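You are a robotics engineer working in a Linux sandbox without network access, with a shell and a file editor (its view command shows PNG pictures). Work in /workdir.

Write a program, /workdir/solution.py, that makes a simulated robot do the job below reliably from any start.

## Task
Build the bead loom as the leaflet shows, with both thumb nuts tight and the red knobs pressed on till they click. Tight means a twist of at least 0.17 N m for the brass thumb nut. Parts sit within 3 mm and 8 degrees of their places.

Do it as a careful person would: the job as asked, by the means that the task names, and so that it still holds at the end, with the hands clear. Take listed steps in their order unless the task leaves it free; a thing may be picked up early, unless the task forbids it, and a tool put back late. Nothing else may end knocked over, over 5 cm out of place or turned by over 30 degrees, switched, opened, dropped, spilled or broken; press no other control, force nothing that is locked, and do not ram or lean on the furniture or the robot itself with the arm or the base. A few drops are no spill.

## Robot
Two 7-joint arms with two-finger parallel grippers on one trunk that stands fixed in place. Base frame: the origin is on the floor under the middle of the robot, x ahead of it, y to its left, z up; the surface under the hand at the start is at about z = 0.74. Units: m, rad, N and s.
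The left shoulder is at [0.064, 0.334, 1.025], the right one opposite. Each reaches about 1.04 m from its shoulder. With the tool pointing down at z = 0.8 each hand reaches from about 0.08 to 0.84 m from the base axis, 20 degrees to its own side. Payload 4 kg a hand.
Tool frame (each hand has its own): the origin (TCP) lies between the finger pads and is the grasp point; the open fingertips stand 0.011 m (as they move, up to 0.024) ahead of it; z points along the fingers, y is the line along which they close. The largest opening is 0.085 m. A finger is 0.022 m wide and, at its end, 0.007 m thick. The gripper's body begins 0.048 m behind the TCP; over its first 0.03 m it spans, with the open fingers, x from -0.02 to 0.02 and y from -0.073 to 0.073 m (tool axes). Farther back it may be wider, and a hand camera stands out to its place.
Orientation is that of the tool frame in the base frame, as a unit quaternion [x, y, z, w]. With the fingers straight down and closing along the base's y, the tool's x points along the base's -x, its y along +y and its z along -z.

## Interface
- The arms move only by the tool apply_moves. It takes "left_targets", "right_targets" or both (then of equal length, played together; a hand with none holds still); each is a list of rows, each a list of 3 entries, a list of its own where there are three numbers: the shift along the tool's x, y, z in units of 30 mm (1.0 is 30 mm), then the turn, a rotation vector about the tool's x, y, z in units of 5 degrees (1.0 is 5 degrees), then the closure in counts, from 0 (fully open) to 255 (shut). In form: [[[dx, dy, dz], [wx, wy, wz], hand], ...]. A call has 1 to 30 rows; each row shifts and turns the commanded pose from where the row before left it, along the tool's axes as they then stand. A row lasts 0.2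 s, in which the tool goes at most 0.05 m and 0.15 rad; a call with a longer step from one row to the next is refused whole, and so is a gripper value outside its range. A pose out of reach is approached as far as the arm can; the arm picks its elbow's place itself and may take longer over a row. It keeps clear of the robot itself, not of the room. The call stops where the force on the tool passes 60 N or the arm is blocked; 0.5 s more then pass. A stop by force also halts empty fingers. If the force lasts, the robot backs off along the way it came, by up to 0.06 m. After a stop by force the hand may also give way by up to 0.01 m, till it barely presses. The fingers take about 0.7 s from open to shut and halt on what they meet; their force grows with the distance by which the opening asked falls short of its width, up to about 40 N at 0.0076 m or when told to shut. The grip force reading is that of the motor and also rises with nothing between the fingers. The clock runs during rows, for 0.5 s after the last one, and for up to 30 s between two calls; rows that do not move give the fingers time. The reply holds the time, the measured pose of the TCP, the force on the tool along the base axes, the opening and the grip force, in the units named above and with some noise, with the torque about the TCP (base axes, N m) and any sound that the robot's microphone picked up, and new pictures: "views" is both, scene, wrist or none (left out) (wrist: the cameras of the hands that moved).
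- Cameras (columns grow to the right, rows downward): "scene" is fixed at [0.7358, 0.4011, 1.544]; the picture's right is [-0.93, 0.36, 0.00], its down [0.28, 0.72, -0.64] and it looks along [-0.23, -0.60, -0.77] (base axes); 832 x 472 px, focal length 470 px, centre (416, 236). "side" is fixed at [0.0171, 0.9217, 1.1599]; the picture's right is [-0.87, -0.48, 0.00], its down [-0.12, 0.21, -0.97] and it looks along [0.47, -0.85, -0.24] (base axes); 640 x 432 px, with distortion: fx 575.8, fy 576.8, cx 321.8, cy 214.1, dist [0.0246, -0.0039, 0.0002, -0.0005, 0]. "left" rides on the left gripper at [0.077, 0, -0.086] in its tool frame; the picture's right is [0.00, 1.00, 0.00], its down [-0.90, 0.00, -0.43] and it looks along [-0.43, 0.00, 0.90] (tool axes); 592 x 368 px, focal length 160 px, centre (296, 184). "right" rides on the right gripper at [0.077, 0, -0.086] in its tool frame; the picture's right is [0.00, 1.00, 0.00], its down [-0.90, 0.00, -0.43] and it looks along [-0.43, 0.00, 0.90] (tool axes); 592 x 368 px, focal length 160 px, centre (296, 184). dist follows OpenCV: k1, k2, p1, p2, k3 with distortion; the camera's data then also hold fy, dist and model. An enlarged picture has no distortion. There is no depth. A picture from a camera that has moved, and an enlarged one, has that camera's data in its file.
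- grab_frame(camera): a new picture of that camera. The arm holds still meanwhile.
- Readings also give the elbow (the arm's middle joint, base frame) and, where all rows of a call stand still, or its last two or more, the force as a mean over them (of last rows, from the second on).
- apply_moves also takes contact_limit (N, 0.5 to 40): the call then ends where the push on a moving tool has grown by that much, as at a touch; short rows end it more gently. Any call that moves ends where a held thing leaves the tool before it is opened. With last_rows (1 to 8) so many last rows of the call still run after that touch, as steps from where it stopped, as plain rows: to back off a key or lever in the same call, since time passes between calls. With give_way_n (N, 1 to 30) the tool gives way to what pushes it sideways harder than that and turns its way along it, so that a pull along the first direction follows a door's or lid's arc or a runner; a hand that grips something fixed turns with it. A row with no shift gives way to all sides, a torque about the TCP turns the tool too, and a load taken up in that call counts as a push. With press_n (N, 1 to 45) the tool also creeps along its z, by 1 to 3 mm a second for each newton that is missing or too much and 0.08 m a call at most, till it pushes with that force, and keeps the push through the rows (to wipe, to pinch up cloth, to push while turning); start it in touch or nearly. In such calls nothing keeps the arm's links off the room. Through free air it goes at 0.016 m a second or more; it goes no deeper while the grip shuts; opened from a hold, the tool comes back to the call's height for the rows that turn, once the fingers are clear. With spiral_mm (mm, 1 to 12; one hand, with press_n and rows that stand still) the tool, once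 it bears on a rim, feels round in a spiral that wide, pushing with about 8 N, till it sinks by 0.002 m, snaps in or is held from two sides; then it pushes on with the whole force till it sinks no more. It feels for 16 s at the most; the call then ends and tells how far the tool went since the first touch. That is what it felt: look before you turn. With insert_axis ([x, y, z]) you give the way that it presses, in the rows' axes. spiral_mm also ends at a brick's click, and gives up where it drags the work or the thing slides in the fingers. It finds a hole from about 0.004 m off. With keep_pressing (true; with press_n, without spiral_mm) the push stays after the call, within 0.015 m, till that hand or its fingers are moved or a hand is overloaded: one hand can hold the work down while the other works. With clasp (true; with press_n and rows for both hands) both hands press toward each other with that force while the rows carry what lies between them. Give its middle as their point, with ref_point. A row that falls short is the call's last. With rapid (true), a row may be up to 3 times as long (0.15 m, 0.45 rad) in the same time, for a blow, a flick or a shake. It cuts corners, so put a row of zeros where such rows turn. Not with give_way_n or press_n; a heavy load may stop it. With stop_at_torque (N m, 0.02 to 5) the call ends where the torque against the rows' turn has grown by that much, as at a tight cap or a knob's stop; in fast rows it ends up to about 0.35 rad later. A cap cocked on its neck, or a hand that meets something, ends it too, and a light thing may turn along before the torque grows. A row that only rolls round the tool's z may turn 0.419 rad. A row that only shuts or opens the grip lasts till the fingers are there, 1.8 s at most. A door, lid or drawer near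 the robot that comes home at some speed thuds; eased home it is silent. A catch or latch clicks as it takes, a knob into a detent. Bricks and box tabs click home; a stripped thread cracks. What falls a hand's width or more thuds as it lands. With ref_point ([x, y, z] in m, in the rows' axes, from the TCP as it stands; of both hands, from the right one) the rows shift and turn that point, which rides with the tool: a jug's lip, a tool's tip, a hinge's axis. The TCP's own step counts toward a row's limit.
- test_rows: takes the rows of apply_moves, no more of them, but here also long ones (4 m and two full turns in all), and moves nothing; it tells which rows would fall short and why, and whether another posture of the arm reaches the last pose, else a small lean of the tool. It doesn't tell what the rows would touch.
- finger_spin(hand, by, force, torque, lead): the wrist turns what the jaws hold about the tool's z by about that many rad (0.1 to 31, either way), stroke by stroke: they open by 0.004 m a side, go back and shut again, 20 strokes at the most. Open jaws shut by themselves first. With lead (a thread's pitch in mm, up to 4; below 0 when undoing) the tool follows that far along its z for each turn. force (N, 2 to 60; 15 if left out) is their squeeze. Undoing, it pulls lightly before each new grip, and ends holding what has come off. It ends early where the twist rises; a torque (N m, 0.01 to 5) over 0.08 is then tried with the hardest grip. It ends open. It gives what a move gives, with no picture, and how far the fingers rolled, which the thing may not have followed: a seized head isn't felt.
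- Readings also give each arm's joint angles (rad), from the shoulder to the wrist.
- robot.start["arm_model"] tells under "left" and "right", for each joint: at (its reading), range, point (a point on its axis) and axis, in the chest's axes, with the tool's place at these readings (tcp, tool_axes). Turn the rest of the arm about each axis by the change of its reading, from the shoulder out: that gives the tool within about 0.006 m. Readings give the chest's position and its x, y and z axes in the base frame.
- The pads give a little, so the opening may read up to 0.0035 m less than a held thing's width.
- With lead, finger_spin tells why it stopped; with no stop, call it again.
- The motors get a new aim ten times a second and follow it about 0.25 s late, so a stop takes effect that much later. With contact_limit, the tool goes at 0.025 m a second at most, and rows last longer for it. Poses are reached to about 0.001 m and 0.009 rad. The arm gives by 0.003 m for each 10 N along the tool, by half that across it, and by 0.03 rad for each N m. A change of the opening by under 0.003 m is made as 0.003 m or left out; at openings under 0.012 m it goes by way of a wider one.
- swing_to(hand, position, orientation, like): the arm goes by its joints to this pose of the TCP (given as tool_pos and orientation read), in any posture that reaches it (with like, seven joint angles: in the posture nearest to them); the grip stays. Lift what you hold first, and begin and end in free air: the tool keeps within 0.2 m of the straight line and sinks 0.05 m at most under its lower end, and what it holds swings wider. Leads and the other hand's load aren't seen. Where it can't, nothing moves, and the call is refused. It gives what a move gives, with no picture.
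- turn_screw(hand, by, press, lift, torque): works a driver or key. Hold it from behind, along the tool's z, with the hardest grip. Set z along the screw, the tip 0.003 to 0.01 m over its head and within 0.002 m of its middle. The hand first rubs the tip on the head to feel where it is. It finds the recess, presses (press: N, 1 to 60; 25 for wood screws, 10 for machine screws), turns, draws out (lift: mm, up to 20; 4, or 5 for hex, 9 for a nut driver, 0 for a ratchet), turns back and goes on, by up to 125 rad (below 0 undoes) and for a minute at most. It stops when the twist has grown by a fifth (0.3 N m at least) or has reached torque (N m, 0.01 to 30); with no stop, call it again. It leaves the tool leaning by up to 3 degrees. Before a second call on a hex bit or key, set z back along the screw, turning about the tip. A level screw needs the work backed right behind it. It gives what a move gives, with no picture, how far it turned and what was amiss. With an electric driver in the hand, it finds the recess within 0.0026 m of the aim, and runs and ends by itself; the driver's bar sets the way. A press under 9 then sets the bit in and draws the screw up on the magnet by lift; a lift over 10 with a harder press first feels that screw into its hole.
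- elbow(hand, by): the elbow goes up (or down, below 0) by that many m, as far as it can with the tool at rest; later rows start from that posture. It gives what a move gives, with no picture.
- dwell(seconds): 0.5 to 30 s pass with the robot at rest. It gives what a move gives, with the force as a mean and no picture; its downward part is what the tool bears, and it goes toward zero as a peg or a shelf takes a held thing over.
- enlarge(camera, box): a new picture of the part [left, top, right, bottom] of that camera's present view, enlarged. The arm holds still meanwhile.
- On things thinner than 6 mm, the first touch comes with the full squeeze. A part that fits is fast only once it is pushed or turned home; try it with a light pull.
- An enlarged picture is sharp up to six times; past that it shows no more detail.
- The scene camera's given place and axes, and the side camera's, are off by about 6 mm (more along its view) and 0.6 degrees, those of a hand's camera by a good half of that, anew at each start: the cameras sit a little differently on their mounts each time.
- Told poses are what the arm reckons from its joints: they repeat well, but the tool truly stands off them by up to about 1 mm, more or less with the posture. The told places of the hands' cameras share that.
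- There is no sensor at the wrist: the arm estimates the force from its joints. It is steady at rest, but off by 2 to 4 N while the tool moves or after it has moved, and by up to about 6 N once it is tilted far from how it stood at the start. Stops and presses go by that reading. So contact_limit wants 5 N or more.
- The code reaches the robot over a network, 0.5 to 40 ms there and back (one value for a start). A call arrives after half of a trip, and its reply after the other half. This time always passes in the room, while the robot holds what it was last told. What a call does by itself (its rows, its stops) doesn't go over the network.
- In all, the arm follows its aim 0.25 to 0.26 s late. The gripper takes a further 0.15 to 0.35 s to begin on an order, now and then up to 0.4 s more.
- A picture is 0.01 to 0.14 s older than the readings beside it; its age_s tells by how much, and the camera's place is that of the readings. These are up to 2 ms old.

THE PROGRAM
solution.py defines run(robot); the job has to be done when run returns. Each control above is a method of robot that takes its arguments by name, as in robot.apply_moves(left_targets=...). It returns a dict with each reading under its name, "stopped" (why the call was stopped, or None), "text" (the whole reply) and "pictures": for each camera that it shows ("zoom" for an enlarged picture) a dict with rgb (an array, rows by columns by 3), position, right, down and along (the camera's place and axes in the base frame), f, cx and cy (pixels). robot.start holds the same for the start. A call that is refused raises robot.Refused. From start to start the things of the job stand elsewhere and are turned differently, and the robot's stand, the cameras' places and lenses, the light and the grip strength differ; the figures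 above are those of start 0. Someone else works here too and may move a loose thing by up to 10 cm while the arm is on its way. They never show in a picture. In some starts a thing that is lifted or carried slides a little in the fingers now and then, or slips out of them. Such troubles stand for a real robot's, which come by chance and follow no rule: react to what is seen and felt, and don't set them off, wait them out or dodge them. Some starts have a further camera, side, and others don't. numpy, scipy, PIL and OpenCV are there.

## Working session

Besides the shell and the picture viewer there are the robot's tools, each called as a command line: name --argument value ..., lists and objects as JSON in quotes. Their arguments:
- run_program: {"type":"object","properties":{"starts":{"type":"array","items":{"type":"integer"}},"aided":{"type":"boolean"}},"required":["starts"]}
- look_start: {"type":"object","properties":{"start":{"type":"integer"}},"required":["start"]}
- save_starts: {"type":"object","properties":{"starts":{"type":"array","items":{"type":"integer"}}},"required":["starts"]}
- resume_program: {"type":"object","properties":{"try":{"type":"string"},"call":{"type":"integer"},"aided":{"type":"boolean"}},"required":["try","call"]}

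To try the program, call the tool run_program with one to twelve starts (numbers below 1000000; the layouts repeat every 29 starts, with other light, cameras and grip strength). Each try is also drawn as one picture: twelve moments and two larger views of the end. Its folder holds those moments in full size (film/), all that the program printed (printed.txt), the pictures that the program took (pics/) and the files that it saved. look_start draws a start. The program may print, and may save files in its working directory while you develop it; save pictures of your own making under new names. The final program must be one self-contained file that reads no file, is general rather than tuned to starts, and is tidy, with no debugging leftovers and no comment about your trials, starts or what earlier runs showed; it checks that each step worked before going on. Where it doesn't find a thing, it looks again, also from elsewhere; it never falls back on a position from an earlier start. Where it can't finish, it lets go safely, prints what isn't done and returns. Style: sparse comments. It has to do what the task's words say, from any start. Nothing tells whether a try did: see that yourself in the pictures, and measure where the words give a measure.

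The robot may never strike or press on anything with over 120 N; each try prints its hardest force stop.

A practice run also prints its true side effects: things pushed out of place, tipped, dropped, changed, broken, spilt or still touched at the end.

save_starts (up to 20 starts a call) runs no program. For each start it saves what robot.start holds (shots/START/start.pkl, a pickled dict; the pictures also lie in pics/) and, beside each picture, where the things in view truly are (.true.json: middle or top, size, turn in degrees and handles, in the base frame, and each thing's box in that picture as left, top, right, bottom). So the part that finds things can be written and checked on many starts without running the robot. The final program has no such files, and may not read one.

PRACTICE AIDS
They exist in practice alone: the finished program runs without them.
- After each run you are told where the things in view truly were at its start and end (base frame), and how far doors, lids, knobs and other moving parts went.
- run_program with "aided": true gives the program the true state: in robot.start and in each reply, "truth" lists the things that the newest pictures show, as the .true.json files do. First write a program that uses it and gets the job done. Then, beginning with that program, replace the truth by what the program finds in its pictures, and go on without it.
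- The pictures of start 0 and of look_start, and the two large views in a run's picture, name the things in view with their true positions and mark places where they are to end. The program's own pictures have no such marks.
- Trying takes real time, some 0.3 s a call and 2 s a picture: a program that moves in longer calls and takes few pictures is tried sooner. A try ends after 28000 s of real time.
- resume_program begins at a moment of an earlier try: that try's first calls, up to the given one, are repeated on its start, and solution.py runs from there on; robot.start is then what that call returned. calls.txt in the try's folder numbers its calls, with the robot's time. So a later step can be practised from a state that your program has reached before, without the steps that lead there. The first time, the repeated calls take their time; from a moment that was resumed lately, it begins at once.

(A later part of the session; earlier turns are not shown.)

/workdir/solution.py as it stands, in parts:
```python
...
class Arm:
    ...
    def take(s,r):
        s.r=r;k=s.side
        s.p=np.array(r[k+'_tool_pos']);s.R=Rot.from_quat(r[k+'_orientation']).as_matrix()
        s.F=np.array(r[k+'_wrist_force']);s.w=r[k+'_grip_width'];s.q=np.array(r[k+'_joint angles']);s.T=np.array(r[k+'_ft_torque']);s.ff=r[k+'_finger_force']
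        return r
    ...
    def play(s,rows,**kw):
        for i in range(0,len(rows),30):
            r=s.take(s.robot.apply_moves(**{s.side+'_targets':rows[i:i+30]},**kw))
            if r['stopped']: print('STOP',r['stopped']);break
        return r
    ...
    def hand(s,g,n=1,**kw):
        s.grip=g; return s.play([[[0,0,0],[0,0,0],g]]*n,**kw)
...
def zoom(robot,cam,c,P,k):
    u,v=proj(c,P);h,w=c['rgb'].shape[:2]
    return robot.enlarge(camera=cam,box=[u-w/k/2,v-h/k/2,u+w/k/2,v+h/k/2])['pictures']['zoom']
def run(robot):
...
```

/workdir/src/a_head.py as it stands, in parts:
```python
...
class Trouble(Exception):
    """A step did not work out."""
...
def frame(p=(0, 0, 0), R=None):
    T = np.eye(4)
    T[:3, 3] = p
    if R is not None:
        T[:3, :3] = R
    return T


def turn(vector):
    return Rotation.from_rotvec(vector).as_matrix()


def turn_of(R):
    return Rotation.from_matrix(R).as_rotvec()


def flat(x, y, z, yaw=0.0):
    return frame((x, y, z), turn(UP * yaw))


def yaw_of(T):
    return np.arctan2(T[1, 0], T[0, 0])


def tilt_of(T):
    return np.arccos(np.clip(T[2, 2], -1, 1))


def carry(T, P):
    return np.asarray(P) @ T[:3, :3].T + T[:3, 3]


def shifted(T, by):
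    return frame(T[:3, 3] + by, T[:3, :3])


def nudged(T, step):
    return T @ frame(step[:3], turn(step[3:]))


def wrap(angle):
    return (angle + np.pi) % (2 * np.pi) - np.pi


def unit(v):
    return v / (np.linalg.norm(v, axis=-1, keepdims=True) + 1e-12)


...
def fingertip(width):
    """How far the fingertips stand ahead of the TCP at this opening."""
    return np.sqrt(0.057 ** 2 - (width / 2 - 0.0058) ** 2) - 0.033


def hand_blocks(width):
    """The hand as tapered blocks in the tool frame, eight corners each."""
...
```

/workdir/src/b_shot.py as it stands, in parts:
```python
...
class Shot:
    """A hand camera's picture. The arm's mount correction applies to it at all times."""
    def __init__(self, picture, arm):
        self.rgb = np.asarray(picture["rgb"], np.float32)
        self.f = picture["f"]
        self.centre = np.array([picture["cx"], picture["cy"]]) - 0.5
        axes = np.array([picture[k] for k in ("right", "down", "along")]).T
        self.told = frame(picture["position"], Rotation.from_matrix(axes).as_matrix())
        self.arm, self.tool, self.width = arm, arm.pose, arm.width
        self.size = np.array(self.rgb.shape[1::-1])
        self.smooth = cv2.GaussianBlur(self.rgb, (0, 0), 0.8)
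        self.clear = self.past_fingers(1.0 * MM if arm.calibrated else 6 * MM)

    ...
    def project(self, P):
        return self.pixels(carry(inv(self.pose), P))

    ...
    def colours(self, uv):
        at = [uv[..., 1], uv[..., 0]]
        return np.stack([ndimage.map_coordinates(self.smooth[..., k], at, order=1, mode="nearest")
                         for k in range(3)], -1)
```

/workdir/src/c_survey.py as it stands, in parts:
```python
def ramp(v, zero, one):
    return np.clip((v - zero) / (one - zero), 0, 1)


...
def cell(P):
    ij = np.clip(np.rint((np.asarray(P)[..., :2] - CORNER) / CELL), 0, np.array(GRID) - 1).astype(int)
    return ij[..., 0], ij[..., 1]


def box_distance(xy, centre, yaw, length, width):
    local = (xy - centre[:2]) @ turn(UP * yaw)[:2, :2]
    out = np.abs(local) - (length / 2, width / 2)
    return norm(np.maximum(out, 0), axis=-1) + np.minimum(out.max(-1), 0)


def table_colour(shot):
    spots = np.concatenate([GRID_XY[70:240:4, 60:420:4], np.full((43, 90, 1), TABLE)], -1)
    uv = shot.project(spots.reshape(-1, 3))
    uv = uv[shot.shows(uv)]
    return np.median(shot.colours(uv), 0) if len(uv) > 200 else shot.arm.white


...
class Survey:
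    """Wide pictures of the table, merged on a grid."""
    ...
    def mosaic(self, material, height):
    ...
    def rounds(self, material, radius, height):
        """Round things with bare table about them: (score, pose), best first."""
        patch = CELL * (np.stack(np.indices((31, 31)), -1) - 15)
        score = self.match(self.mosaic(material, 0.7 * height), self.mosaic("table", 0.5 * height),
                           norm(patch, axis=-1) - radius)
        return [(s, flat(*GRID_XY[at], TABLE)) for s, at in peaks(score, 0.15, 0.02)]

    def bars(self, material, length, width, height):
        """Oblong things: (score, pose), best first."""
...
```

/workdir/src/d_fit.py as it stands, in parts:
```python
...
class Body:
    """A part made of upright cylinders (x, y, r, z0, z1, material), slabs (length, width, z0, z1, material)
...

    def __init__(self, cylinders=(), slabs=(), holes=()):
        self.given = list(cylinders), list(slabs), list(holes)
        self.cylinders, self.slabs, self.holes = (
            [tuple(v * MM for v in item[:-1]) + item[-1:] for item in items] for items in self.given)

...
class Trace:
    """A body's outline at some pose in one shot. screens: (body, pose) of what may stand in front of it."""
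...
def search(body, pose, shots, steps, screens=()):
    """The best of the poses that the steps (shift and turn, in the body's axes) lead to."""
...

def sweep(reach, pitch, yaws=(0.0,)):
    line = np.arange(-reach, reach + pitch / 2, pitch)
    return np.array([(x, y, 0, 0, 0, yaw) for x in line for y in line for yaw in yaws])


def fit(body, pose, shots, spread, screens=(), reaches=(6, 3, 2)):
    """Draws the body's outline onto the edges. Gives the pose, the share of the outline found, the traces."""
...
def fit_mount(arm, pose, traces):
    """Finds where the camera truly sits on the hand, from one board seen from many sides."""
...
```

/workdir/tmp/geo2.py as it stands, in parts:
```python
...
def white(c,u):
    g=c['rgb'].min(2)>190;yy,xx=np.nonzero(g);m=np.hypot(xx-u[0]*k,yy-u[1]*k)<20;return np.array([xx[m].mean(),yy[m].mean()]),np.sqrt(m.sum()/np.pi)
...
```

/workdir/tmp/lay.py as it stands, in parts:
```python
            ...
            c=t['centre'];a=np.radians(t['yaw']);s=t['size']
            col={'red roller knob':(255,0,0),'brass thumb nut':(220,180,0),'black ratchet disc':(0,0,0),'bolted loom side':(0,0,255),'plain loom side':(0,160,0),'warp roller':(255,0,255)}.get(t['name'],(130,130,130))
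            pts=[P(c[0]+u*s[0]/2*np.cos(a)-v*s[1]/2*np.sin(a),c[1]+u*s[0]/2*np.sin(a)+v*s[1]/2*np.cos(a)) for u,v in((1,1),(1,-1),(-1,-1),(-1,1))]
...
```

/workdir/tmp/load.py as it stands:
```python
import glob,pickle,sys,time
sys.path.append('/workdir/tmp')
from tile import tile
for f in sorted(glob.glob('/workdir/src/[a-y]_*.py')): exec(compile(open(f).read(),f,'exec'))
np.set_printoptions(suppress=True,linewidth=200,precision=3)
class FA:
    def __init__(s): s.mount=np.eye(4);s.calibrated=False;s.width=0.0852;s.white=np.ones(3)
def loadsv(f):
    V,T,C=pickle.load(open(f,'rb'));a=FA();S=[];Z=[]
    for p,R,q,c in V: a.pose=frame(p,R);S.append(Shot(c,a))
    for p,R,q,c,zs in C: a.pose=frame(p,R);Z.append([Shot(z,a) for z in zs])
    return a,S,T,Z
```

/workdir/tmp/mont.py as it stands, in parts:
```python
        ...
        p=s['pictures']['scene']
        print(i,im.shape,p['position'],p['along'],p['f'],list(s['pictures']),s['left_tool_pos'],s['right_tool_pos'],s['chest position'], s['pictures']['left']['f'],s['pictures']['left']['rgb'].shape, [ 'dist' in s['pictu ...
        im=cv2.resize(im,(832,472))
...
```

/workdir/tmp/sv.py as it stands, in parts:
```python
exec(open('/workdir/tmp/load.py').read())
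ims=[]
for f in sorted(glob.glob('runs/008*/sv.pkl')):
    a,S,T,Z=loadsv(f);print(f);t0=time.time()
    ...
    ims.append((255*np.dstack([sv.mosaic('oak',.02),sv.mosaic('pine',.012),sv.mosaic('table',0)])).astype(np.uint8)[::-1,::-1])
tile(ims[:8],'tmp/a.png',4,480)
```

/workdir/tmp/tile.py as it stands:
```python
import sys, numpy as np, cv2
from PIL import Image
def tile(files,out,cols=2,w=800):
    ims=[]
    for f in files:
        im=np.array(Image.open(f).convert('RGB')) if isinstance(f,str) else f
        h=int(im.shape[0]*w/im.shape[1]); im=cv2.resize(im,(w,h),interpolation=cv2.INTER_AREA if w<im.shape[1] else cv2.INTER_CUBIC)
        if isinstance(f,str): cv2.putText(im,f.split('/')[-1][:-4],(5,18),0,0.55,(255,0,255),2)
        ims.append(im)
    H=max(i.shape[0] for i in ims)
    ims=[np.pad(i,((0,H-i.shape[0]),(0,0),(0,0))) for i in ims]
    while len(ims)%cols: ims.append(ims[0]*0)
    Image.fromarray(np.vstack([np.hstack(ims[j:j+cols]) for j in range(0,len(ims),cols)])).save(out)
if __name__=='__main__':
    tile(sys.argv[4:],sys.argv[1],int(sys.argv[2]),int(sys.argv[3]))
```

```bash
cd /workdir; python3 - <<'E'
s=open('/workdir/src/d_fit.py').read()
s=s.replace("""def sweep(reach, pitch, yaws=(0.0,)):
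    line = np.arange(-reach, reach + pitch / 2, pitch)
    return np.array([(x, y, 0, 0, 0, yaw) for x in line for y in line for yaw in yaws])
""","""def span(reach, pitch):
    return np.arange(-reach, reach + pitch / 2, pitch)


def sweep(x=(0,), y=(0,), z=(0,), roll=(0,), pitch=(0,), yaw=(0,)):
    \"\"\"All combinations of these shifts (mm) and turns (mrad).\"\"\"
    return np.array(list(itertools.product(x, y, z, roll, pitch, yaw))) * MM
""")
open('/workdir/src/d_fit.py','w').write(s)
E
cat > tmp/cal.py <<'E'
exec(open('/workdir/tmp/load.py').read())
B=Body(slabs=[(260,56,0,12,'wood')],holes=[(s*x,y,4.25,12,'wood') for s in(-1,1) for x,y in((109,-5),(74,14))])
BOLT=Body(cylinders=[(s*38,-12,3,12,121,'steel') for s in(-1,1)])
ims=[]
for f in sorted(glob.glob('runs/008*/sv.pkl')):
    a,S,T,Z=loadsv(f);print(f);t0=time.time()
    a.white=np.median([table_colour(s) for s in S],0)
    t=[t for t in T if t['name']=='bolted loom side'][0];p0=flat(*t['centre'][:2],TABLE,np.radians(t['yaw']))
    P=p0
    for k in range(2):
        TR=[];qs=[]
        for zs in Z:
            p=P
            if k==0:
                p=search(B,p0,zs,sweep(span(12,1.5),span(12,1.5),span(12,3),yaw=span(20,20)),[(BOLT,p0)])
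                p=search(B,p,zs,sweep(span(1.5,.5),span(1.5,.5),span(3,1),yaw=span(14,7)),[(BOLT,p0)])
            p,q,tr=fit(B,p,zs,(2,2,2,2,2,10),[(BOLT,p)],(8,4,2))
            for t in tr:t.own=p
            if q>.7:TR+=tr
            qs.append(round(q,2))
        P,e=fit_mount(a,p0,TR);p=P
        print(qs,'mount',a.mount[:3,3]*1000,turn_of(a.mount[:3,:3])*1000,'board',(p[:3,3]-p0[:3,3])*1000,round(e,2),round(time.time()-t0))
    for zs in Z:
        p1,q,tr=fit(B,p,zs,(5,5,5,.1,.1,30),[(BOLT,p)]);d=(p1[:3,3]-p[:3,3])*1000
        print('    ',d,turn_of(p1[:3,:3]@p[:3,:3].T)*1000,round(q,2))
        s=zs[1];im=cv2.resize(s.rgb.astype(np.uint8),None,fx=7,fy=7,interpolation=cv2.INTER_CUBIC)
        t=Trace(s,BOLT,p1)
        for u in t.uv: cv2.circle(im,tuple(((u+.5)*7).astype(int)),1,(255,0,0),-1)
        u=((s.project(carry(p1,[.038,-.012,.119]))+.5)*7).astype(int);c=im[u[1]-100:u[1]+100,u[0]-100:u[0]+100]
        if c.shape[:2]==(200,200):ims.append(c)
tile(ims[:16],'tmp/a.png',8,200)
E
python3 tmp/cal.py
```

```text
runs/008_start18/sv.pkl
[0.94, 1.0, 1.0, 0.99, 0.9] mount [-0.376 -0.18  -6.766] [ 2.475 -0.394  3.559] board [0.215 0.208 0.379] 0.67 4
[0.94, 1.0, 1.0, 0.98, 0.89] mount [-0.368 -0.175 -6.77 ] [ 2.484 -0.412  3.554] board [0.215 0.207 0.384] 0.66 4
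     [-0.204 -0.279 -0.277] [0.003 0.002 1.331] 0.93
     [ 0.308  0.024 -0.4  ] [ 0.002  0.002 -0.863] 1.0
     [0.039 0.033 0.08 ] [ 0.007  0.004 -0.497] 1.0
     [0.056 0.058 0.023] [-0.001 -0.003 -0.14 ] 0.98
     [-0.153  0.032  0.012] [-0.001 -0.     0.186] 0.94
runs/008_start4/sv.pkl
[1.0, 1.0, 0.86, 0.97, 0.85] mount [4.721 1.551 2.16 ] [-0.184  0.948 -3.476] board [-0.173 -1.103  0.523] 0.72 4
[1.0, 1.0, 0.93, 0.97, 0.85] mount [4.721 1.555 2.155] [-0.178  0.953 -3.499] board [-0.173 -1.103  0.526] 0.72 4
     [-0.163 -0.036  0.579] [-0.006  0.001 -0.221] 1.0
     [ 0.248 -0.076 -0.068] [-0.009  0.002  0.432] 1.0
     [-0.07   0.037 -0.226] [-0.015  0.002 -0.783] 1.0
     [ 0.002  0.028 -0.103] [ 0.001 -0.006 -0.113] 0.97
     [ 0.121  0.096 -0.31 ] [ 0.005 -0.006 -0.168] 0.84
runs/008_start49/sv.pkl
[0.89, 1.0, 1.0, 0.96, 0.87] mount [ 2.833 -0.034  5.882] [-1.16  -3.494  1.634] board [ 0.564  0.346 -0.185] 0.73 4
[0.9, 1.0, 1.0, 0.96, 0.88] mount [ 2.833 -0.035  5.885] [-1.161 -3.498  1.644] board [ 0.563  0.346 -0.188] 0.73 4
     [ 0.056 -0.068 -0.13 ] [-0.002 -0.004  0.223] 0.91
     [-0.088  0.046 -0.05 ] [-0.004 -0.003  0.16 ] 1.0
     [-0.021  0.137 -0.02 ] [-0.009 -0.006  0.218] 1.0
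     [-0.054 -0.274 -0.24 ] [-0.006 -0.005 -1.019] 0.96
     [ 0.001  0.059 -0.113] [-0.001  0.003  0.517] 0.91
runs/008_start53/sv.pkl
[1.0, 1.0, 1.0, 0.98, 1.0] mount [ 0.528 -0.116  9.476] [-1.217  3.614 -0.256] board [-0.059  0.387  0.021] 0.49 4
[1.0, 1.0, 1.0, 0.98, 1.0] mount [ 0.528 -0.118  9.476] [-1.223  3.613 -0.267] board [-0.058  0.387  0.021] 0.49 5
     [ 0.027 -0.047 -0.306] [0.002 0.001 0.529] 1.0
     [-0.178  0.173  0.177] [ 0.002  0.003 -0.222] 1.0
     [ 0.069 -0.085  0.036] [0.007 0.    0.028] 1.0
     [-0.06  -0.069  0.252] [0.007 0.001 0.442] 0.98
     [ 0.06  -0.013 -0.001] [0.004 0.002 0.069] 1.0
runs/008_start6/sv.pkl
[0.99, 1.0, 0.77, 0.99, 0.87] mount [-2.697 -0.315  2.146] [2.993 4.247 9.918] board [-0.49   0.657  0.088] 0.57 4
[0.99, 1.0, 0.76, 0.98, 0.85] mount [-2.691 -0.309  2.153] [3.007 4.235 9.914] board [-0.493  0.657  0.085] 0.57 5
     [ 0.105 -0.193  0.057] [-0.012  0.007 -0.115] 0.99
     [-0.069  0.161 -0.01 ] [0.001 0.001 0.463] 1.0
     [0.144 0.005 0.286] [ 0.005 -0.     0.086] 0.77
     [ 0.019 -0.021  0.012] [ 0.005 -0.004 -0.458] 0.98
     [-0.089 -0.017 -0.029] [-0.002  0.     0.317] 0.91
```

View /workdir/tmp/a.png

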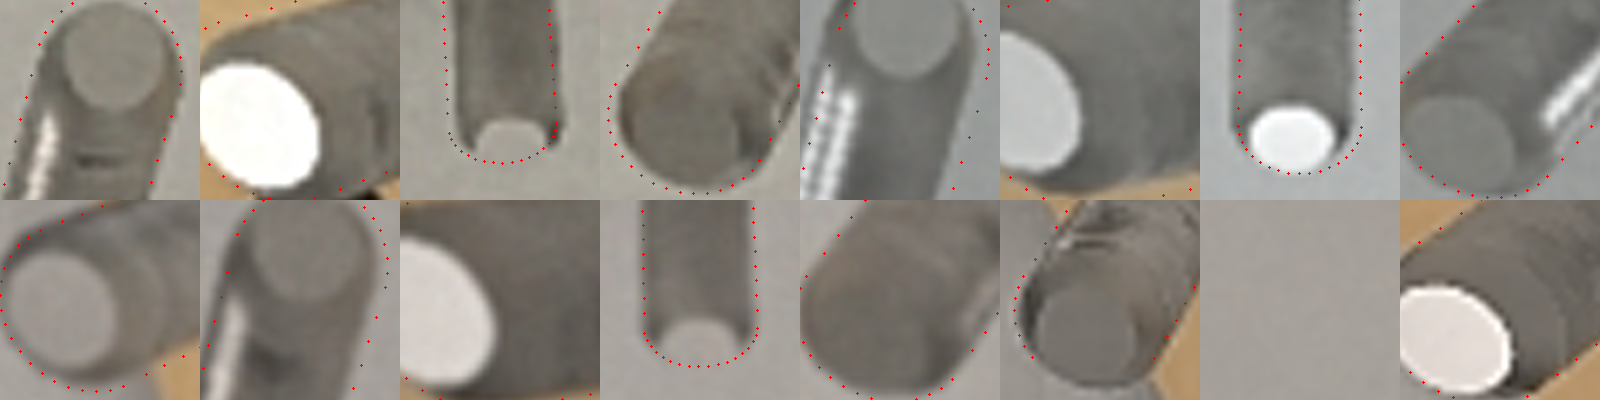

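```bash
cd /workdir
cat > src/e_arm.py <<'E'
# ---------------------------------------------------------------- arms

OPEN = 0.0852


class Slipped(Trouble):
    """What the hand held has left it."""


def attitude(heading, lean=0.0, roll=0.0):
    """Fingers down with the camera toward heading; lean swings the fingers to the camera's side."""
    return turn(UP * heading) @ turn((roll, -lean, 0)) @ np.diag([1.0, -1, -1])


def tilt_and_heading(R):
    tilt = unit(np.cross(-UP, R[:3, 2])) * np.arccos(np.clip(-R[2, 2], -1, 1))
    return tilt, yaw_of(turn(-tilt) @ R[:3, :3])


class Arm:
    def __init__(self, robot, side):
        self.robot, self.side = robot, side
        model = robot.start["arm_model"][side]
        joints = np.array(model["point"]) + robot.start["chest position"]
        self.shoulder = np.append(joints[0, :2], joints[1, 2])
        self.reach = norm(joints[3] - joints[1]) + norm(joints[5] - joints[3]) - 0.016
        self.hand_length = norm(np.subtract(model["tcp"], model["point"][5]))
        self.roll_sign = np.sign(model["axis"][6][2])
        self.mount, self.calibrated, self.closure = np.eye(4), False, 0
        self.read(robot.start)
        self.aim = self.pose
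        first = Shot(robot.start["pictures"][side], self)
        self.lens = first.f, first.centre, first.size
        self.camera = inv(self.pose) @ first.told
        self.white = np.full(3, 190.0)
        self.white = table_colour(first)

    def read(self, reply):
        def own(name):
            return reply[f"{self.side}_{name}"]

        self.pose = frame(own("tool_pos"), Rotation.from_quat(own("orientation")).as_matrix())
        self.force, self.torque = np.array(own("wrist_force")), np.array(own("ft_torque"))
        self.width, self.roll = own("grip_width"), own("joint angles")[6]
        self.stopped, self.text = reply["stopped"], reply["text"]

    @property
    def at(self):
        return self.pose[:3, 3]

    def bearing(self, p):
        return np.arctan2(p[1] - self.shoulder[1], p[0] - self.shoulder[0])

    def stretch(self, T):
        return norm(T[:3, 3] - self.hand_length * T[:3, 2] - self.shoulder)

    def twist(self, T):
        return abs(wrap(tilt_and_heading(T)[1] - self.bearing(T[:3, 3])))

    def reaches(self, T):
        return 0.25 < self.stretch(T) < self.reach and self.twist(T) < 2.4

    def eased(self, T):
        """The pose, tipped as far as it takes to bring it into reach."""
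        axis = unit(np.cross(T[:3, 3] - self.shoulder, UP))
        for angle in np.arange(0, 1, 0.01):
            tipped = frame(T[:3, 3], turn(axis * angle) @ T[:3, :3])
            if self.stretch(tipped) < self.reach + 0.003:
                break
        return tipped

    def line(self, start, goal, step=0.04):
        """Poses along a straight way; the wrist turns the way round that its joint allows."""
        (tilt0, head0), (tilt1, head1) = tilt_and_heading(start), tilt_and_heading(goal)
        p0, p1 = start[:3, 3], goal[:3, 3]
        near = self.bearing(p0) + (self.roll_sign * self.roll if self.twist(start) > 2.0 else 0)
        head0, head1 = near + wrap(head0 - near), self.bearing(p1) + wrap(head1 - self.bearing(p1))
        count = int(max(norm(p1 - p0) / step, np.hypot(head1 - head0, norm(tilt1 - tilt0)) / 0.135)) + 1
        return [self.eased(frame(p0 + t * (p1 - p0),
                                 turn(tilt0 + t * (tilt1 - tilt0)) @ attitude(head0 + t * (head1 - head0))))
                for t in np.arange(1, count + 1) / count]

    def call(self, name, **arguments):
        self.read(getattr(self.robot, name)(**arguments))
        off = inv(self.aim) @ self.pose
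        if self.stopped or "press_n" in arguments or norm(off[:3, 3]) > 0.006:
            self.aim = frame(self.at, self.aim[:3, :3])
        if norm(turn_of(off[:3, :3])) > 0.03:
            self.aim = self.pose

    def follow(self, way, rest=0, **options):
        """Sends the poses as rows. False if something stopped the hand."""
        rows, aims, aim = [], [], self.aim
        for goal in way:
            gap = inv(aim) @ goal
            for left in range(int(max(norm(gap[:3, 3]) / 0.047, norm(turn_of(gap[:3, :3])) / 0.145)) + 1, 0, -1):
                gap = inv(aim) @ goal
                step = np.concatenate([(gap[:3, 3] / left).round(4), (turn_of(gap[:3, :3]) / left).round(3)])
                rows.append([(step[:3] / 0.03).tolist(), (np.degrees(step[3:]) / 5).tolist(), self.closure])
                aim = nudged(aim, step)
                aims.append(aim)
        rows += [[[0, 0, 0], [0, 0, 0], self.closure]] * rest
        aims += [aim] * rest
        for i in range(0, len(rows), 30):
            self.aim = aims[i:i + 30][-1]
            self.call("apply_moves", **{f"{self.side}_targets": rows[i:i + 30]}, **options)
            if self.stopped:
                return False
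        return True

    def go(self, goal, step=0.04, rest=0, **options):
        return self.follow(self.line(self.aim, goal, step), rest, **options)

    def lift(self, by, step=0.02, rest=0, **options):
        return self.go(shifted(self.aim, UP * by), step, rest, **options)

    def jaws(self, width):
        self.closure = int(np.clip(round(255 * (1 - width / OPEN)), 0, 255))
        self.follow([], 2)

    def settle(self, goal, points, within=0.3 * MM):
        """Brings points that ride with the tool to where goal puts them. The aim moves in coarse steps,
        so a few aims are tried and the best is kept."""
        tried, aim = [], goal
        for attempt in range(9):
            self.go(aim, 0.02, rest=1)
            miss = carry(goal, points) - carry(self.pose, points)
            worst = norm(miss[:, :2], axis=1).max()
            if worst < within * (1 + 0.1 * attempt):
                return
            tried.append((worst, self.aim))
            dither = 0.1 * MM * attempt * np.array([np.cos(2.4 * attempt), np.sin(2.4 * attempt), 0])
            swing = turn_of(goal[:3, :3] @ self.pose[:3, :3].T)
            aim = frame(aim[:3, 3] + 0.8 * miss.mean(0) * (1, 1, 0) + dither,
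                        turn(0.6 * swing * (np.abs(swing) > 0.006)) @ aim[:3, :3])
        self.go(min(tried, key=lambda t: t[0])[1], rest=1)

    def glance(self):
        return Shot(self.robot.grab_frame(camera=self.side)["pictures"][self.side], self)

    def look(self, points, margin=0.012):
        """An enlarged picture round the points."""
        f, centre, size = self.lens
        P = carry(inv(self.pose @ self.camera @ self.mount), np.reshape(points, (-1, 3)))
        scale = f / np.maximum(P[:, 2:], 0.03)
        low, high = (centre + ((P[:, :2] - margin) * scale).min(0), centre + ((P[:, :2] + margin) * scale).max(0))
        low, high = np.clip(low, 0, size), np.clip(high, 0, size)
        half = size / 2 * np.clip(((high - low) / size).max(), 1 / 6, 0.9)
        middle = np.clip((low + high) / 2, half, size - half)
        box = np.concatenate([middle - half, middle + half]).round(1).tolist()
        return Shot(self.robot.enlarge(camera=self.side, box=box)["pictures"]["zoom"], self)


E
cat > src/f_parts.py <<'E'
# ---------------------------------------------------------------- the kit

BOLT, COMB, ROLLER = (38, -12), (74, 14), (109, -5)
ENDS = (-1, 1)
SLAB = [(260, 56, 0, 12, "wood")]
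PIN_HOLES = [(end * x, y, 4.25, 12, "wood") for end in ENDS for x, y in (COMB, ROLLER)]
BOLT_HOLES = [(end * BOLT[0], BOLT[1], 3.75, 12, "wood") for end in ENDS]
BOLTS = Body([(end * BOLT[0], BOLT[1], 2.9, 12, 120.7, "steel") for end in ENDS])
BODIES = {
    "bolted": Body(slabs=SLAB, holes=PIN_HOLES),
    "plain": Body(slabs=SLAB, holes=PIN_HOLES + BOLT_HOLES),
    "rack": Body(slabs=[(170, 46, 0, 20, "wood")]),
    "spacer": Body([(0, 0, 9, 0.7, 79.3, "wood")]),
    "comb": Body([(0, 0, 4, 1, 11, "wood"), (0, 0, 6.5, 11.5, 89.5, "wood"), (0, 0, 7, 15, 86, "steel"),
                  (0, 0, 4, 90, 100, "wood")]),
    "roller": Body([(0, 0, 4, 1, 11, "wood"), (0, 0, 12, 12, 89, "wood"), (0, 0, 4, 90, 124, "wood")]),
    "nut": Body([(0, 0, 12.3, 0.7, 10.3, "brass")]),
    "disc": Body([(0, 0, 15.7, 0.5, 8.5, "black")]),
    "knob": Body([(0, 0, 13, 0.7, 17.5, "red")]),
}
# Width between the fingers, height, and how far above its foot the fingertips take it.
SIZES = {kind: np.array(size) * MM for kind, size in {
    "bolted": (56, 122, 1.5), "rack": (46, 36, 2), "plain": (56, 12, 1.5), "spacer": (18, 80, 55),
    "comb": (14, 101, 65), "roller": (24, 125, 65), "nut": (25, 11, 2.5), "disc": (32, 9, 1.5),
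    "knob": (26, 20, 5)}.items()}
# Where on the bolted side a part belongs, and its foot's height when it first meets its place and when home.
SEATS = {"spacer": (BOLT, 122, 12), "comb": (COMB, 12, 1), "roller": (ROLLER, 12, 1), "plain": ((0, 0), 126, 92),
         "nut": (BOLT, 122, 104), "disc": (ROLLER, 126, 104), "knob": (ROLLER, 126, 113)}
RACK_PLACES = {"spacer": (0.058, 0, 0.02), "comb": (0, 0, 0.009), "roller": (-0.058, 0, 0.009)}
COLOURS = {"nut": "brass", "disc": "black", "knob": "red"}


def seat(kind, end):
    (x, y), _, home = SEATS[kind]
    return frame(np.array([end * x, y, home]) * MM)


class Thing:
    def __init__(self, kind, pose, rack=None):
        self.kind, self.pose, self.rack = kind, pose, rack
        self.body = BODIES[kind]
        self.width, self.height, self.grip = SIZES[kind]
        self.seat = None

    def corners(self, pose=None):
        length = max([self.width] + [slab[0] for slab in self.body.slabs])
        top = self.body.slabs[0][3] if self.body.slabs else self.height
        box = itertools.product((-length / 2, length / 2), (-self.width / 2, self.width / 2), (0, top))
        return carry(self.pose if pose is None else pose, list(box))

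    def footprint(self):
        """Each cell's distance from the thing, seen from above."""
        if self.body.slabs:
            return box_distance(GRID_XY, self.pose[:3, 3], yaw_of(self.pose), *self.body.slabs[0][:2])
        axis = self.pose[:3, 2] * self.height
        return box_distance(GRID_XY, self.pose[:3, 3] + axis / 2, np.arctan2(axis[1], axis[0]),
                            norm(axis[:2]), 0) - self.width / 2

    def stamp(self, heights):
        def raise_to(mask, z):
            heights[mask] = np.maximum(heights[mask], z - TABLE)

        if self.body.slabs:
            raise_to(self.footprint() < CELL / 2, self.corners()[:, 2].max())
        extra = {"bolted": BOLTS.cylinders, "rack": [(0.058, 0, 0.003, 0.02, 0.036, "")]}.get(self.kind, [])
        for x, y, r, z0, z1, _ in self.body.cylinders + extra:
            slant = np.sin(tilt_of(self.pose))
            for z in np.linspace(z0, z1, 2 + int(slant * (z1 - z0) / r)):
                p = carry(self.pose, (x, y, z))
                raise_to(norm(GRID_XY - p[:2], axis=-1) < r + CELL / 2, p[2] + r * slant + MM)


def hand_points(width):
    """Points that fill the hand's blocks, in the tool frame."""
    points = []
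    for block in hand_blocks(width):
        corners = block.reshape(2, 2, 2, 3)
        pitch = 0.005 if block[0, 2] > -0.05 else 0.012
        mixes = [np.linspace((1, 0), (0, 1), 2 + int(norm(np.diff(corners, axis=k), axis=-1).max() / pitch))
                 for k in range(3)]
        points.append(np.einsum("ai,bj,ck,ijkd->abcd", *mixes, corners).reshape(-1, 3))
    return np.concatenate(points)


class Relief:
    """Tells how much room the hand has beside what stands on the table."""
    GAPS = (0.0025, 0.005, 0.01, 0.015, 0.025)

    def __init__(self, heights):
        self.grown = [cv2.dilate(heights, cv2.getStructuringElement(
            cv2.MORPH_ELLIPSE, (2 * round(gap / CELL) + 1,) * 2)) for gap in self.GAPS]

    def room(self, P):
        at, room = cell(P), 0.0
        for gap, heights in zip(self.GAPS, self.grown):
            below = heights[at]
            if ((below > 0) & (P[:, 2] - TABLE < below + gap / 2)).any():
                break
            room = gap
        return room


E
cat > src/g_job.py <<'E'
# ---------------------------------------------------------------- the job

ON_TABLE = (5, 5, 0.15, 0.3, 0.3, 30)
HEADINGS = np.radians(np.arange(0, 360, 10))
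OVER_ALL = TABLE + 0.155


class Builder:
    def __init__(self, robot):
        self.left, self.right = Arm(robot, "left"), Arm(robot, "right")
        self.things, self.loom = [], None
        self.scenery = np.zeros(GRID, np.float32)
        self.held = self.in_hand = None

    # -- what is where

    def loose(self, kind):
        return [t for t in self.things if t.kind == kind and t.seat is None]

    def heights(self, but=()):
        heights = self.scenery.copy()
        for thing in self.things:
            if thing is not self.held and thing not in but:
                thing.stamp(heights)
        return heights

    def screens(self, arm, thing):
        near = [(t.body, arm.pose @ self.in_hand if t is self.held else t.pose)
                for t in self.things if t is not thing]
        return near + ([(BOLTS, self.loom.pose)] if self.loom else [])

    def scan(self):
        arm, shots = self.right, []
        for i, y in enumerate(np.linspace(-0.72, 0.09, 14)):
            side = y - arm.shoulder[1]
            x = (0.47, 0.57)[i % 2] - 0.25 * max(0, abs(side) - 0.25)
            arm.go(frame((x, y, TABLE + 0.29), attitude(np.pi / 2 + 0.6 * min(0, side))), rest=1)
            shots.append(arm.glance())
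        return Survey(shots)

    def read_side(self, pose):
        """Looks at a loom side closely and tells which one it is and how it lies."""
        arm = self.right
        self.hover_over(pose, TABLE + 0.24)
        shots = [arm.look(Thing("plain", pose).corners(), 0.02)]
        blank = Body(slabs=SLAB)
        pose = search(blank, pose, shots, sweep(span(12, 1.5), span(12, 1.5), span(12, 6), yaw=span(45, 15)))
        pose, share, _ = fit(blank, pose, shots, (5, 5, 8, 1, 1, 30))

        def darkness(at, holes):
            spots = carry(at, np.array([(x, y, z) for x, y, _, z, _ in holes]) * MM)
            return ramp(shots[0].colours(shots[0].project(spots))[:, 0] / arm.white[0], 0.7, 0.5)

        pose = max((pose, pose @ flat(0, 0, 0, np.pi)), key=lambda at: darkness(at, PIN_HOLES).sum())
        if share < 0.5 or darkness(pose, PIN_HOLES).sum() < 1.5:
            return None
        drilled = fit(Body(holes=BOLT_HOLES), pose, shots, (0.5,) * 6, reaches=(3, 2))[1] > 0.6
        plain = drilled and darkness(pose, BOLT_HOLES).min() > 0.3
        return Thing("plain" if plain else "bolted", flat(*pose[:2, 3], TABLE, yaw_of(pose)))

    def calibrate(self, side):
        arm, traces = self.right, []
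        middle = side.pose[:3, 3]
        screens = [(BOLTS, side.pose)] * (side.kind == "bolted")
        for swing, lean, x, y, z in ((1.6, 0, 0.04, 0.04, 0.21), (0.8, 0.35, -0.06, 0, 0.2), (0, 0, 0, -0.06, 0.19),
                                     (-0.8, -0.2, -0.02, 0.03, 0.22), (-1.6, 0, -0.05, 0, 0.19)):
            heading = arm.bearing(middle) + swing
            back = (0.03 + 0.2 * lean) * attitude(heading)[:, 0]
            self.travel(arm, frame(middle + (x, y, z) - back, attitude(heading, lean)))
            shots = [arm.look(carry(side.pose, [(end * x, y, 0.012) for x in (0.04, 0.13) for y in (-0.028, 0.028)]))
                     for end in ENDS]
            pose = search(side.body, side.pose, shots,
                          sweep(span(15, 1.5), span(15, 1.5), span(15, 3), yaw=span(20, 20)), screens)
            pose = search(side.body, pose, shots,
                          sweep(span(1.5, 0.5), span(1.5, 0.5), span(3, 1), yaw=span(14, 7)), screens)
            pose, share, found = fit(side.body, pose, shots, (2, 2, 2, 2, 2, 10), screens, (8, 4, 2))
            if share < 0.55:
                raise Trouble("the loom side is not where it was seen")
            for trace in found:
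                trace.own = pose
            traces += found
        side.pose, error = fit_mount(arm, side.pose, traces)
        if error > 2:
            arm.mount = np.eye(4)
            raise Trouble("the views of the loom side disagree")
        arm.calibrated = True

    def take_stock(self):
        arm = self.right
        survey = self.scan()
        arm.white = np.median(survey.whites, 0)
        self.things = []
        self.scenery = survey.heights()
        for _, pose in survey.bars("pine", 0.26, 0.056, 0.012)[:2]:
            side = self.read_side(pose)
            if side:
                self.things.append(side)
        self.loom = self.loose("bolted")[0]
        self.calibrate(self.loom)
        for _, pose in survey.bars("oak", 0.17, 0.046, 0.02)[:2]:
            oak = survey.mosaic("oak", 0.07)
            pose = max((pose, pose @ flat(0, 0, 0, np.pi)), key=lambda at: oak[cell(carry(at, RACK_PLACES["spacer"]))])
            rack = Thing("rack", pose)
            self.things += [rack] + [Thing(kind, pose @ frame(p), rack) for kind, p in RACK_PLACES.items()]
        for kind, colour in COLOURS.items():
            for _, pose in survey.rounds(colour, SIZES[kind][0] / 2, SIZES[kind][1])[:2]:
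                self.things.append(Thing(kind, pose))
        self.scenery = ndimage.grey_closing(survey.heights(), 9)
        for thing in self.things:
            self.scenery[thing.footprint() < 0.025] = 0
        self.bare = survey.mosaic("table", 0) > 0.8

    # -- getting about

    def travel(self, arm, goal):
        """Moves to a pose over the work, high enough to pass over everything."""
        points = hand_points(arm.width)
        if self.held:
            corners = self.held.corners(self.in_hand)
            points = np.concatenate([points] + [np.linspace(corners[i], corners[i + 4], 20) for i in range(4)])
        relief = Relief(self.heights())
        start = frame(arm.aim[:3, 3], arm.aim[:3, :3])
        for height in min(start[2, 3], goal[2, 3]) + np.arange(0, 0.4, 0.02):
            a, b = (shifted(T, UP * max(0, height - T[2, 3])) for T in (start, goal))
            if height > TABLE + 0.3 or all(relief.room(carry(T, points)) >= 0.015 for T in arm.line(a, b, 0.02)):
                break
        way = arm.line(start, a) + arm.line(a, b) + arm.line(b, goal)
        if not arm.follow(way, rest=2):
            raise Trouble(f"stopped on the way: {arm.stopped}")

    def hover_over(self, pose, height):
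        """Puts the right camera over a pose, with the picture's width along its x."""
        arm = self.right
        options = [frame((*pose[:2, 3], height), attitude(yaw_of(pose) + end * np.pi / 2)) @ frame((-0.04, 0, 0))
                   for end in ENDS]
        self.travel(arm, min(options, key=arm.twist))

    def park(self, arm):
        p = np.array([0.33, 1.55 * arm.shoulder[1], TABLE + 0.34])
        arm.lift(max(0, TABLE + 0.3 - arm.at[2]), 0.04)
        arm.go(frame(p, attitude(arm.bearing(p))))

    # -- picking up

    def grasp_pose(self, thing, heading, lean=0.0, roll=0.0):
        R, tip = attitude(heading, lean, roll), fingertip(thing.width)
        foot = thing.pose[:3, 3]
        if thing.kind in RACK_PLACES:
            return frame(carry(thing.pose, UP * (thing.grip + 0.012)) - R[:, 2] * (tip - 0.012), R)
        offset = R @ (-np.clip(0.015 * lean, -0.006, 0.006), 0, tip)
        lowest = min((R @ (x, y, tip))[2] for x in (-0.011, 0.011) for y in (-thing.width / 2, thing.width / 2))
        return frame((*(foot - offset)[:2], foot[2] + thing.grip - lowest), R)

    def best_grasp(self, arm, thing, slants):
        """The grasp with the most room and the least slant: (cost, heading, lean, roll), or None."""
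        relief, points = Relief(self.heights([thing])), hand_points(thing.width + 0.016)
        headings = yaw_of(thing.pose) + np.array([0, np.pi]) if thing.body.slabs else HEADINGS
        options = []
        for heading, (lean, roll) in itertools.product(headings, slants):
            T = self.grasp_pose(thing, heading, lean, roll)
            if arm.reaches(T) and arm.reaches(shifted(T, UP * 0.025)):
                room = relief.room(carry(T, points))
                if room:
                    cost = 0.02 / room + 5 * abs(lean) + 20 * abs(roll) + 0.15 * arm.twist(T) ** 2
                    options.append((cost, heading, lean, roll))
        return min(options, default=None)

    def inspect(self, arm, thing, reach):
        """Measures a loose thing from where the hand is; False if it isn't about where it was."""
        shots, screens = [arm.look(thing.corners(), reach * MM + 0.005)], self.screens(arm, thing)
        yaws = span(4 * reach, 10) if thing.body.slabs else (0,)
        pose = search(thing.body, thing.pose, shots, sweep(span(reach, 0.7), span(reach, 0.7), yaw=yaws), screens)
        spread = ON_TABLE if thing.body.slabs else ON_TABLE[:5] + (0.01,)
        pose, share, _ = fit(thing.body, pose, shots, spread, screens)
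        if share > 0.5:
            thing.pose = pose
        return share > 0.5

    def pick(self, arm, thing, grasp):
        def pose():
            heading = grasp[1]
            if thing.body.slabs:
                heading += wrap(2 * (yaw_of(thing.pose) - heading)) / 2
            return self.grasp_pose(thing, heading, *grasp[2:])

        arm.jaws(OPEN)
        clear = thing.height - thing.grip + 0.012
        self.travel(arm, shifted(pose(), UP * max(clear + 0.02, OVER_ALL + 0.02 - pose()[2, 3])))
        if arm.calibrated and not self.inspect(arm, thing, 10):
            raise Trouble("not there")
        arm.jaws(thing.width + 0.016)
        arm.go(shifted(pose(), UP * clear), 0.03, rest=2)
        if arm.calibrated and not self.inspect(arm, thing, 3):
            raise Trouble("not there")
        arm.go(shifted(pose(), UP * clear))
        if not arm.go(pose(), 0.005, contact_limit=10):
            raise Trouble("touched")
        arm.settle(pose(), np.zeros((1, 3)), 0.5 * MM)
        arm.jaws(0)
        if abs(arm.width - thing.width) > 0.005:
            raise Trouble("missed")
        self.held, self.in_hand = thing, inv(arm.pose) @ thing.pose
        arm.lift(0.025, 0.005)

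    # -- putting together

    def measure_held(self):
        arm, thing = self.right, self.held
        pose = arm.pose @ self.in_hand
        if not thing.body.slabs:
            pose = pose @ flat(0, 0, 0, yaw_of(inv(pose) @ arm.pose @ flat(0, 0, 0, -np.pi / 2)) - np.pi / 2)
        shots = [arm.look(thing.corners(pose), 0.008)]
        pose = search(thing.body, pose, shots, sweep(span(1.5, 0.3), span(1.5, 0.3)))
        spread = (2, 2, 1, 5, 10, 10) if thing.body.slabs else (1, 1, 0.1, 3, 0.5, 0.01)
        pose, share, _ = fit(thing.body, pose, shots, spread)
        self.in_hand = inv(arm.pose) @ pose

    def measure_loom(self, place):
        arm, loom = self.right, self.loom
        x = np.clip(place[0, 3], -0.08, 0.08)
        ends = [(x - 0.055, x + 0.055)] if abs(x) > 0.05 else [(-0.13, -0.03), (0.03, 0.13)]
        shots = [arm.look(carry(loom.pose, list(itertools.product(xs, (-0.028, 0.028), (0.012,)))), 0.008)
                 for xs in ends]
        screens = self.screens(arm, loom)
        pose = search(loom.body, loom.pose, shots, sweep(span(4, 0.7), span(4, 0.7), yaw=span(20, 10)), screens)
        pose, share, _ = fit(loom.body, pose, shots, (5, 5, 0.5, 0.2, 0.2, 30), screens)
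        if share < 0.5:
            raise Trouble("loom not there")
        loom.pose = flat(*pose[:3, 3], yaw_of(pose))
        for thing in self.things:
            if thing.seat is not None:
                thing.pose = loom.pose @ thing.seat

    def placing(self, place):
        """The held part's seat on the loom, turned so that the hand has the most room there."""
        arm, thing = self.right, self.held
        heights = self.heights()
        heights[heights < place[2, 3] + 0.002] = 0
        relief, points = Relief(heights), hand_points(thing.width + 0.012)
        options = []
        for yaw in (0,) if thing.body.slabs else HEADINGS:
            T = self.loom.pose @ place @ flat(0, 0, 0, yaw) @ inv(self.in_hand)
            if arm.reaches(T) and arm.reaches(shifted(T, UP * (SEATS[thing.kind][1] * MM + 0.01 - place[2, 3]))):
                options.append((0.02 / (relief.room(carry(T, points)) + 1e-4) + 0.1 * arm.twist(T) ** 2
                                + 0.2 * norm(turn_of(T[:3, :3] @ arm.pose[:3, :3].T)), yaw))
        return place @ flat(0, 0, 0, min(options)[1])

    def line_up(self, place):
        """Brings the held part's foot just over its place."""
        arm, thing = self.right, self.held
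        above = UP * (SEATS[thing.kind][1] * MM + 0.005 - place[2, 3])

        def goal():
            return shifted(self.loom.pose @ place, above) @ inv(self.in_hand)

        high = UP * (OVER_ALL - TABLE - place[2, 3] - above[2])
        aside = goal()[:3, 1] * 0.075 if thing.body.slabs else goal()[:3, 0] * -0.05
        self.travel(arm, shifted(goal(), high + aside * (1, 1, 0)))
        self.measure_loom(place)
        arm.go(shifted(goal(), high))
        arm.go(goal(), 0.02, rest=2)
        self.measure_held()
        tips = [(end * 0.109, 0, 0) for end in ENDS] if thing.body.slabs else [(0, 0, 0)]
        arm.settle(goal(), carry(self.in_hand, tips))

    def standoff(self, place):
        return (inv(self.loom.pose @ place) @ self.right.pose @ self.in_hand)[2, 3]

    def let_go(self, arm, place=None):
        thing = self.held
        thing.pose, thing.seat = arm.pose @ self.in_hand, place
        if place is not None:
            thing.pose = self.loom.pose @ place
        self.held = None
        arm.jaws(thing.width + 0.012)
        arm.lift(max(thing.height - thing.grip, 0.03) + 0.02, 0.012)

    def slide_home(self, place):
        arm = self.right
        arm.lift(-0.01, 1.2 * MM, contact_limit=8)
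        if not arm.stopped and self.standoff(place) > 0.02:
            arm.lift(0.012 - self.standoff(place), 0.005, contact_limit=10)
        if not arm.stopped:
            arm.lift(-self.standoff(place) - 0.001, 1.2 * MM, contact_limit=10)
        if self.standoff(place) > 0.002:
            raise Trouble("stuck")

    def fetch(self, kind, end):
        arm = self.right
        leans = [(a, 0) for a in span(0.5, 0.125)] if kind in RACK_PLACES else [(0, 0)]
        options = [(self.best_grasp(arm, t, leans), t) for t in self.loose(kind)]
        grasp, thing = min((o for o in options if o[0]), key=lambda o: o[0])
        self.pick(arm, thing, grasp)

    def put_on(self, kind, end):
        self.fetch(kind, end)
        place = self.placing(seat(kind, end))
        self.line_up(place)
        self.slide_home(place)
        self.let_go(self.right, place)

    def prepare(self):
        self.park(self.left)
        self.take_stock()

    def build(self):
        self.prepare()
        for kind in ("spacer", "comb", "roller"):
            for end in ENDS:
                self.put_on(kind, end)
        self.put_on("plain", 1)


def run(robot):
    Builder(robot).build()
E
cat > dev/harness.py <<'E'


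# ================= DEV HARNESS
import pickle, time, traceback, functools
np.set_printoptions(suppress=True, linewidth=200, precision=2)
_LOG = open('log.txt', 'w'); _N = [0]; _D = [0]; _T0 = time.time(); _IND = [0]; _SUM = []
def log(*a):
    print(f'[{_N[0]}]' + ' ' * _IND[0], *a, file=_LOG, flush=True)
def ps(T):
    return f'{(T[:3,3]*1000).round(1)} yaw {np.degrees(yaw_of(T)):.1f} ax {(T[:2,2]*1000).round(0)}'
class _Rob:
    def __init__(s, r): s._r = r; s.start = r.start; s.Refused = r.Refused; s.truth = []
    def __getattr__(s, k):
        if k.startswith('_'): raise AttributeError(k)
        def f(**kw):
            _N[0] += 1
            r = getattr(s._r, k)(**kw)
            if r.get('truth'): s.truth = r['truth']
            if k not in ('enlarge', 'grab_frame'):
                side = 'left' if 'left_targets' in kw else 'right'
                ex = [l for l in r['text'].split('\n') if not l.startswith(('left_', 'right_', 'chest', 'time'))]
                opt = {a: b for a, b in kw.items() if 'targets' not in a}
                if ex or opt or r['stopped']:
                    log('  >', k, opt, ex, 't', r.get('time'), r.get(side + '_tool_pos'), 'F', r.get(side + '_wrist_force'), 'T', r.get(side + '_ft_torque'), 'w', r.get(side + '_grip_width'))
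            return r
        return f
_fit = fit
def fit(body, pose, shots, spread, screens=(), reaches=(6, 3, 2)):
    out = _fit(body, pose, shots, spread, screens, reaches)
    name = next((k for k, b in BODIES.items() if b is body), 'x')
    d = inv(pose) @ out[0]
    log('fit', name, f'#{_D[0]} share {out[1]:.2f} n', sum(len(t.P) for t in out[2]), ps(out[0]), 'd', d[:3, 3] * 1000, (turn_of(d[:3, :3]) * 1000).round(0))
    ims = []
    for s in shots:
        im = cv2.resize(s.rgb.astype(np.uint8), None, fx=2, fy=2, interpolation=cv2.INTER_CUBIC)
        for t in out[2]:
            if t.shot is s:
                for u, m, w in zip(s.project(carry(out[0], t.P)), t.miss(out[0]), t.weight):
                    cv2.circle(im, tuple(int(v) for v in (u + .5) * 2), 1, (0, 255, 0) if abs(m) < 1 and w > .45 else (255, 0, 255), -1)
        ims.append(im)
    cv2.imwrite(f'dbg_{_D[0]:03d}_{name}_c{_N[0]}.jpg', np.vstack(ims)[..., ::-1], [1, 80]); _D[0] += 1
    return out
def _short(a):
    if isinstance(a, Thing): return a.kind + str((a.pose[:3, 3] * 1000).round(0))
    if isinstance(a, Arm): return a.side
    if isinstance(a, np.ndarray): return ps(a) if a.shape == (4, 4) else '..'
    if isinstance(a, (tuple, list)): return '(' + ','.join(_short(x) for x in a[:6]) + ')'
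    if isinstance(a, float): return f'{a:.4g}'
    return str(a)[:30]
def _wrap(cls, name):
    f = getattr(cls, name)
    def g(self, *a, **k):
        log(name, *[_short(x) for x in a]); _IND[0] += 1
        try:
            r = f(self, *a, **k)
        except Trouble as e:
            if not hasattr(e, 'seen'):
                e.seen = 1; log('!!!', type(e).__name__, e); _SUM.append(f'{_N[0]}:{name}:{str(e)[:60]}')
            raise
        finally: _IND[0] -= 1
        if name == 'settle':
            log(' miss', ((carry(a[0], a[1]) - carry(self.pose, a[1])) * 1000).round(2).tolist(), 'rot', (turn_of(a[0][:3, :3] @ self.pose[:3, :3].T) * 1000).round(0), 'F', self.force)
        elif name in ('measure_held', 'pick') and self.held:
            log(' in_hand', ps(self.in_hand), 'w', self.right.width)
        elif name == 'calibrate':
            log(' mount', self.right.mount[:3, 3] * 1000, turn_of(self.right.mount[:3, :3]) * 1000)
        elif r is not None: log(' ->', _short(r))
        if name == 'take_stock':
            for t in self.things: log('   ', t.kind, ps(t.pose))
        if name in ('prepare', 'put_on', 'line_up'): _save(self, name)
        return r
    setattr(cls, name, g)
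def _save(b, name):
    th = b.things
    ix = lambda t: th.index(t) if t in th else None
    st = {k: v for k, v in vars(b).items() if not isinstance(v, (Arm, Thing)) and k != 'things'}
    st['scenery'] = st['scenery'].astype(np.float16)
    import gzip
    pickle.dump(dict(st=st, things=[{k: (ix(v) if k == 'rack' else v) for k, v in vars(t).items() if k != 'body'} for t in th], loom=ix(b.loom), held=ix(b.held),
        arms={a.side: {k: v for k, v in vars(a).items() if k != 'robot'} for a in (b.left, b.right)}), gzip.open(f'state_{_N[0]:04d}_{name}.pkl', 'wb'))
def restore(robot, path):
    import gzip
    d = pickle.load(gzip.open(path)); b = Builder.__new__(Builder); vars(b).update(d['st']); b.scenery = b.scenery.astype(np.float32)
    b.things = [Thing(t['kind'], t['pose']) for t in d['things']]
    for t, s in zip(b.things, d['things']):
        vars(t).update(s); t.rack = None if s['rack'] is None else b.things[s['rack']]
        t.width, t.height, t.grip = SIZES[t.kind]
    b.loom = b.things[d['loom']]; b.held = None if d['held'] is None else b.things[d['held']]
    for k, v in d['arms'].items():
        a = Arm.__new__(Arm); vars(a).update(v); a.robot = robot; setattr(b, k, a)
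    _N[0] = int(path.split('state_')[1][:4])
    return b
for _n, _f in list(vars(Builder).items()):
    if callable(_f) and not isinstance(_f, staticmethod) and _n not in ('__init__', 'loose', 'heights', 'screens', 'grasp_pose', 'build', 'standoff', 'travel', 'mounted', 'check_hold', 'move'): _wrap(Builder, _n)
_wrap(Arm, 'settle')
_run = run
def main(robot): _run(robot)
def run(robot):
    try: main(_Rob(robot))
    except Exception: log(traceback.format_exc()); print(traceback.format_exc()[-400:])
    print('real', round(time.time() - _T0), 's;', _SUM)
E
cat > mk.sh <<'E'
#!/bin/bash
cd /workdir
cat src/[a-y]_*.py > solution.py
if [ "$1" != final ]; then cat dev/harness.py $1 >> solution.py; fi
python3 -m py_compile solution.py
E
chmod +x mk.sh; ./mk.sh
```

```text
(no output)
```

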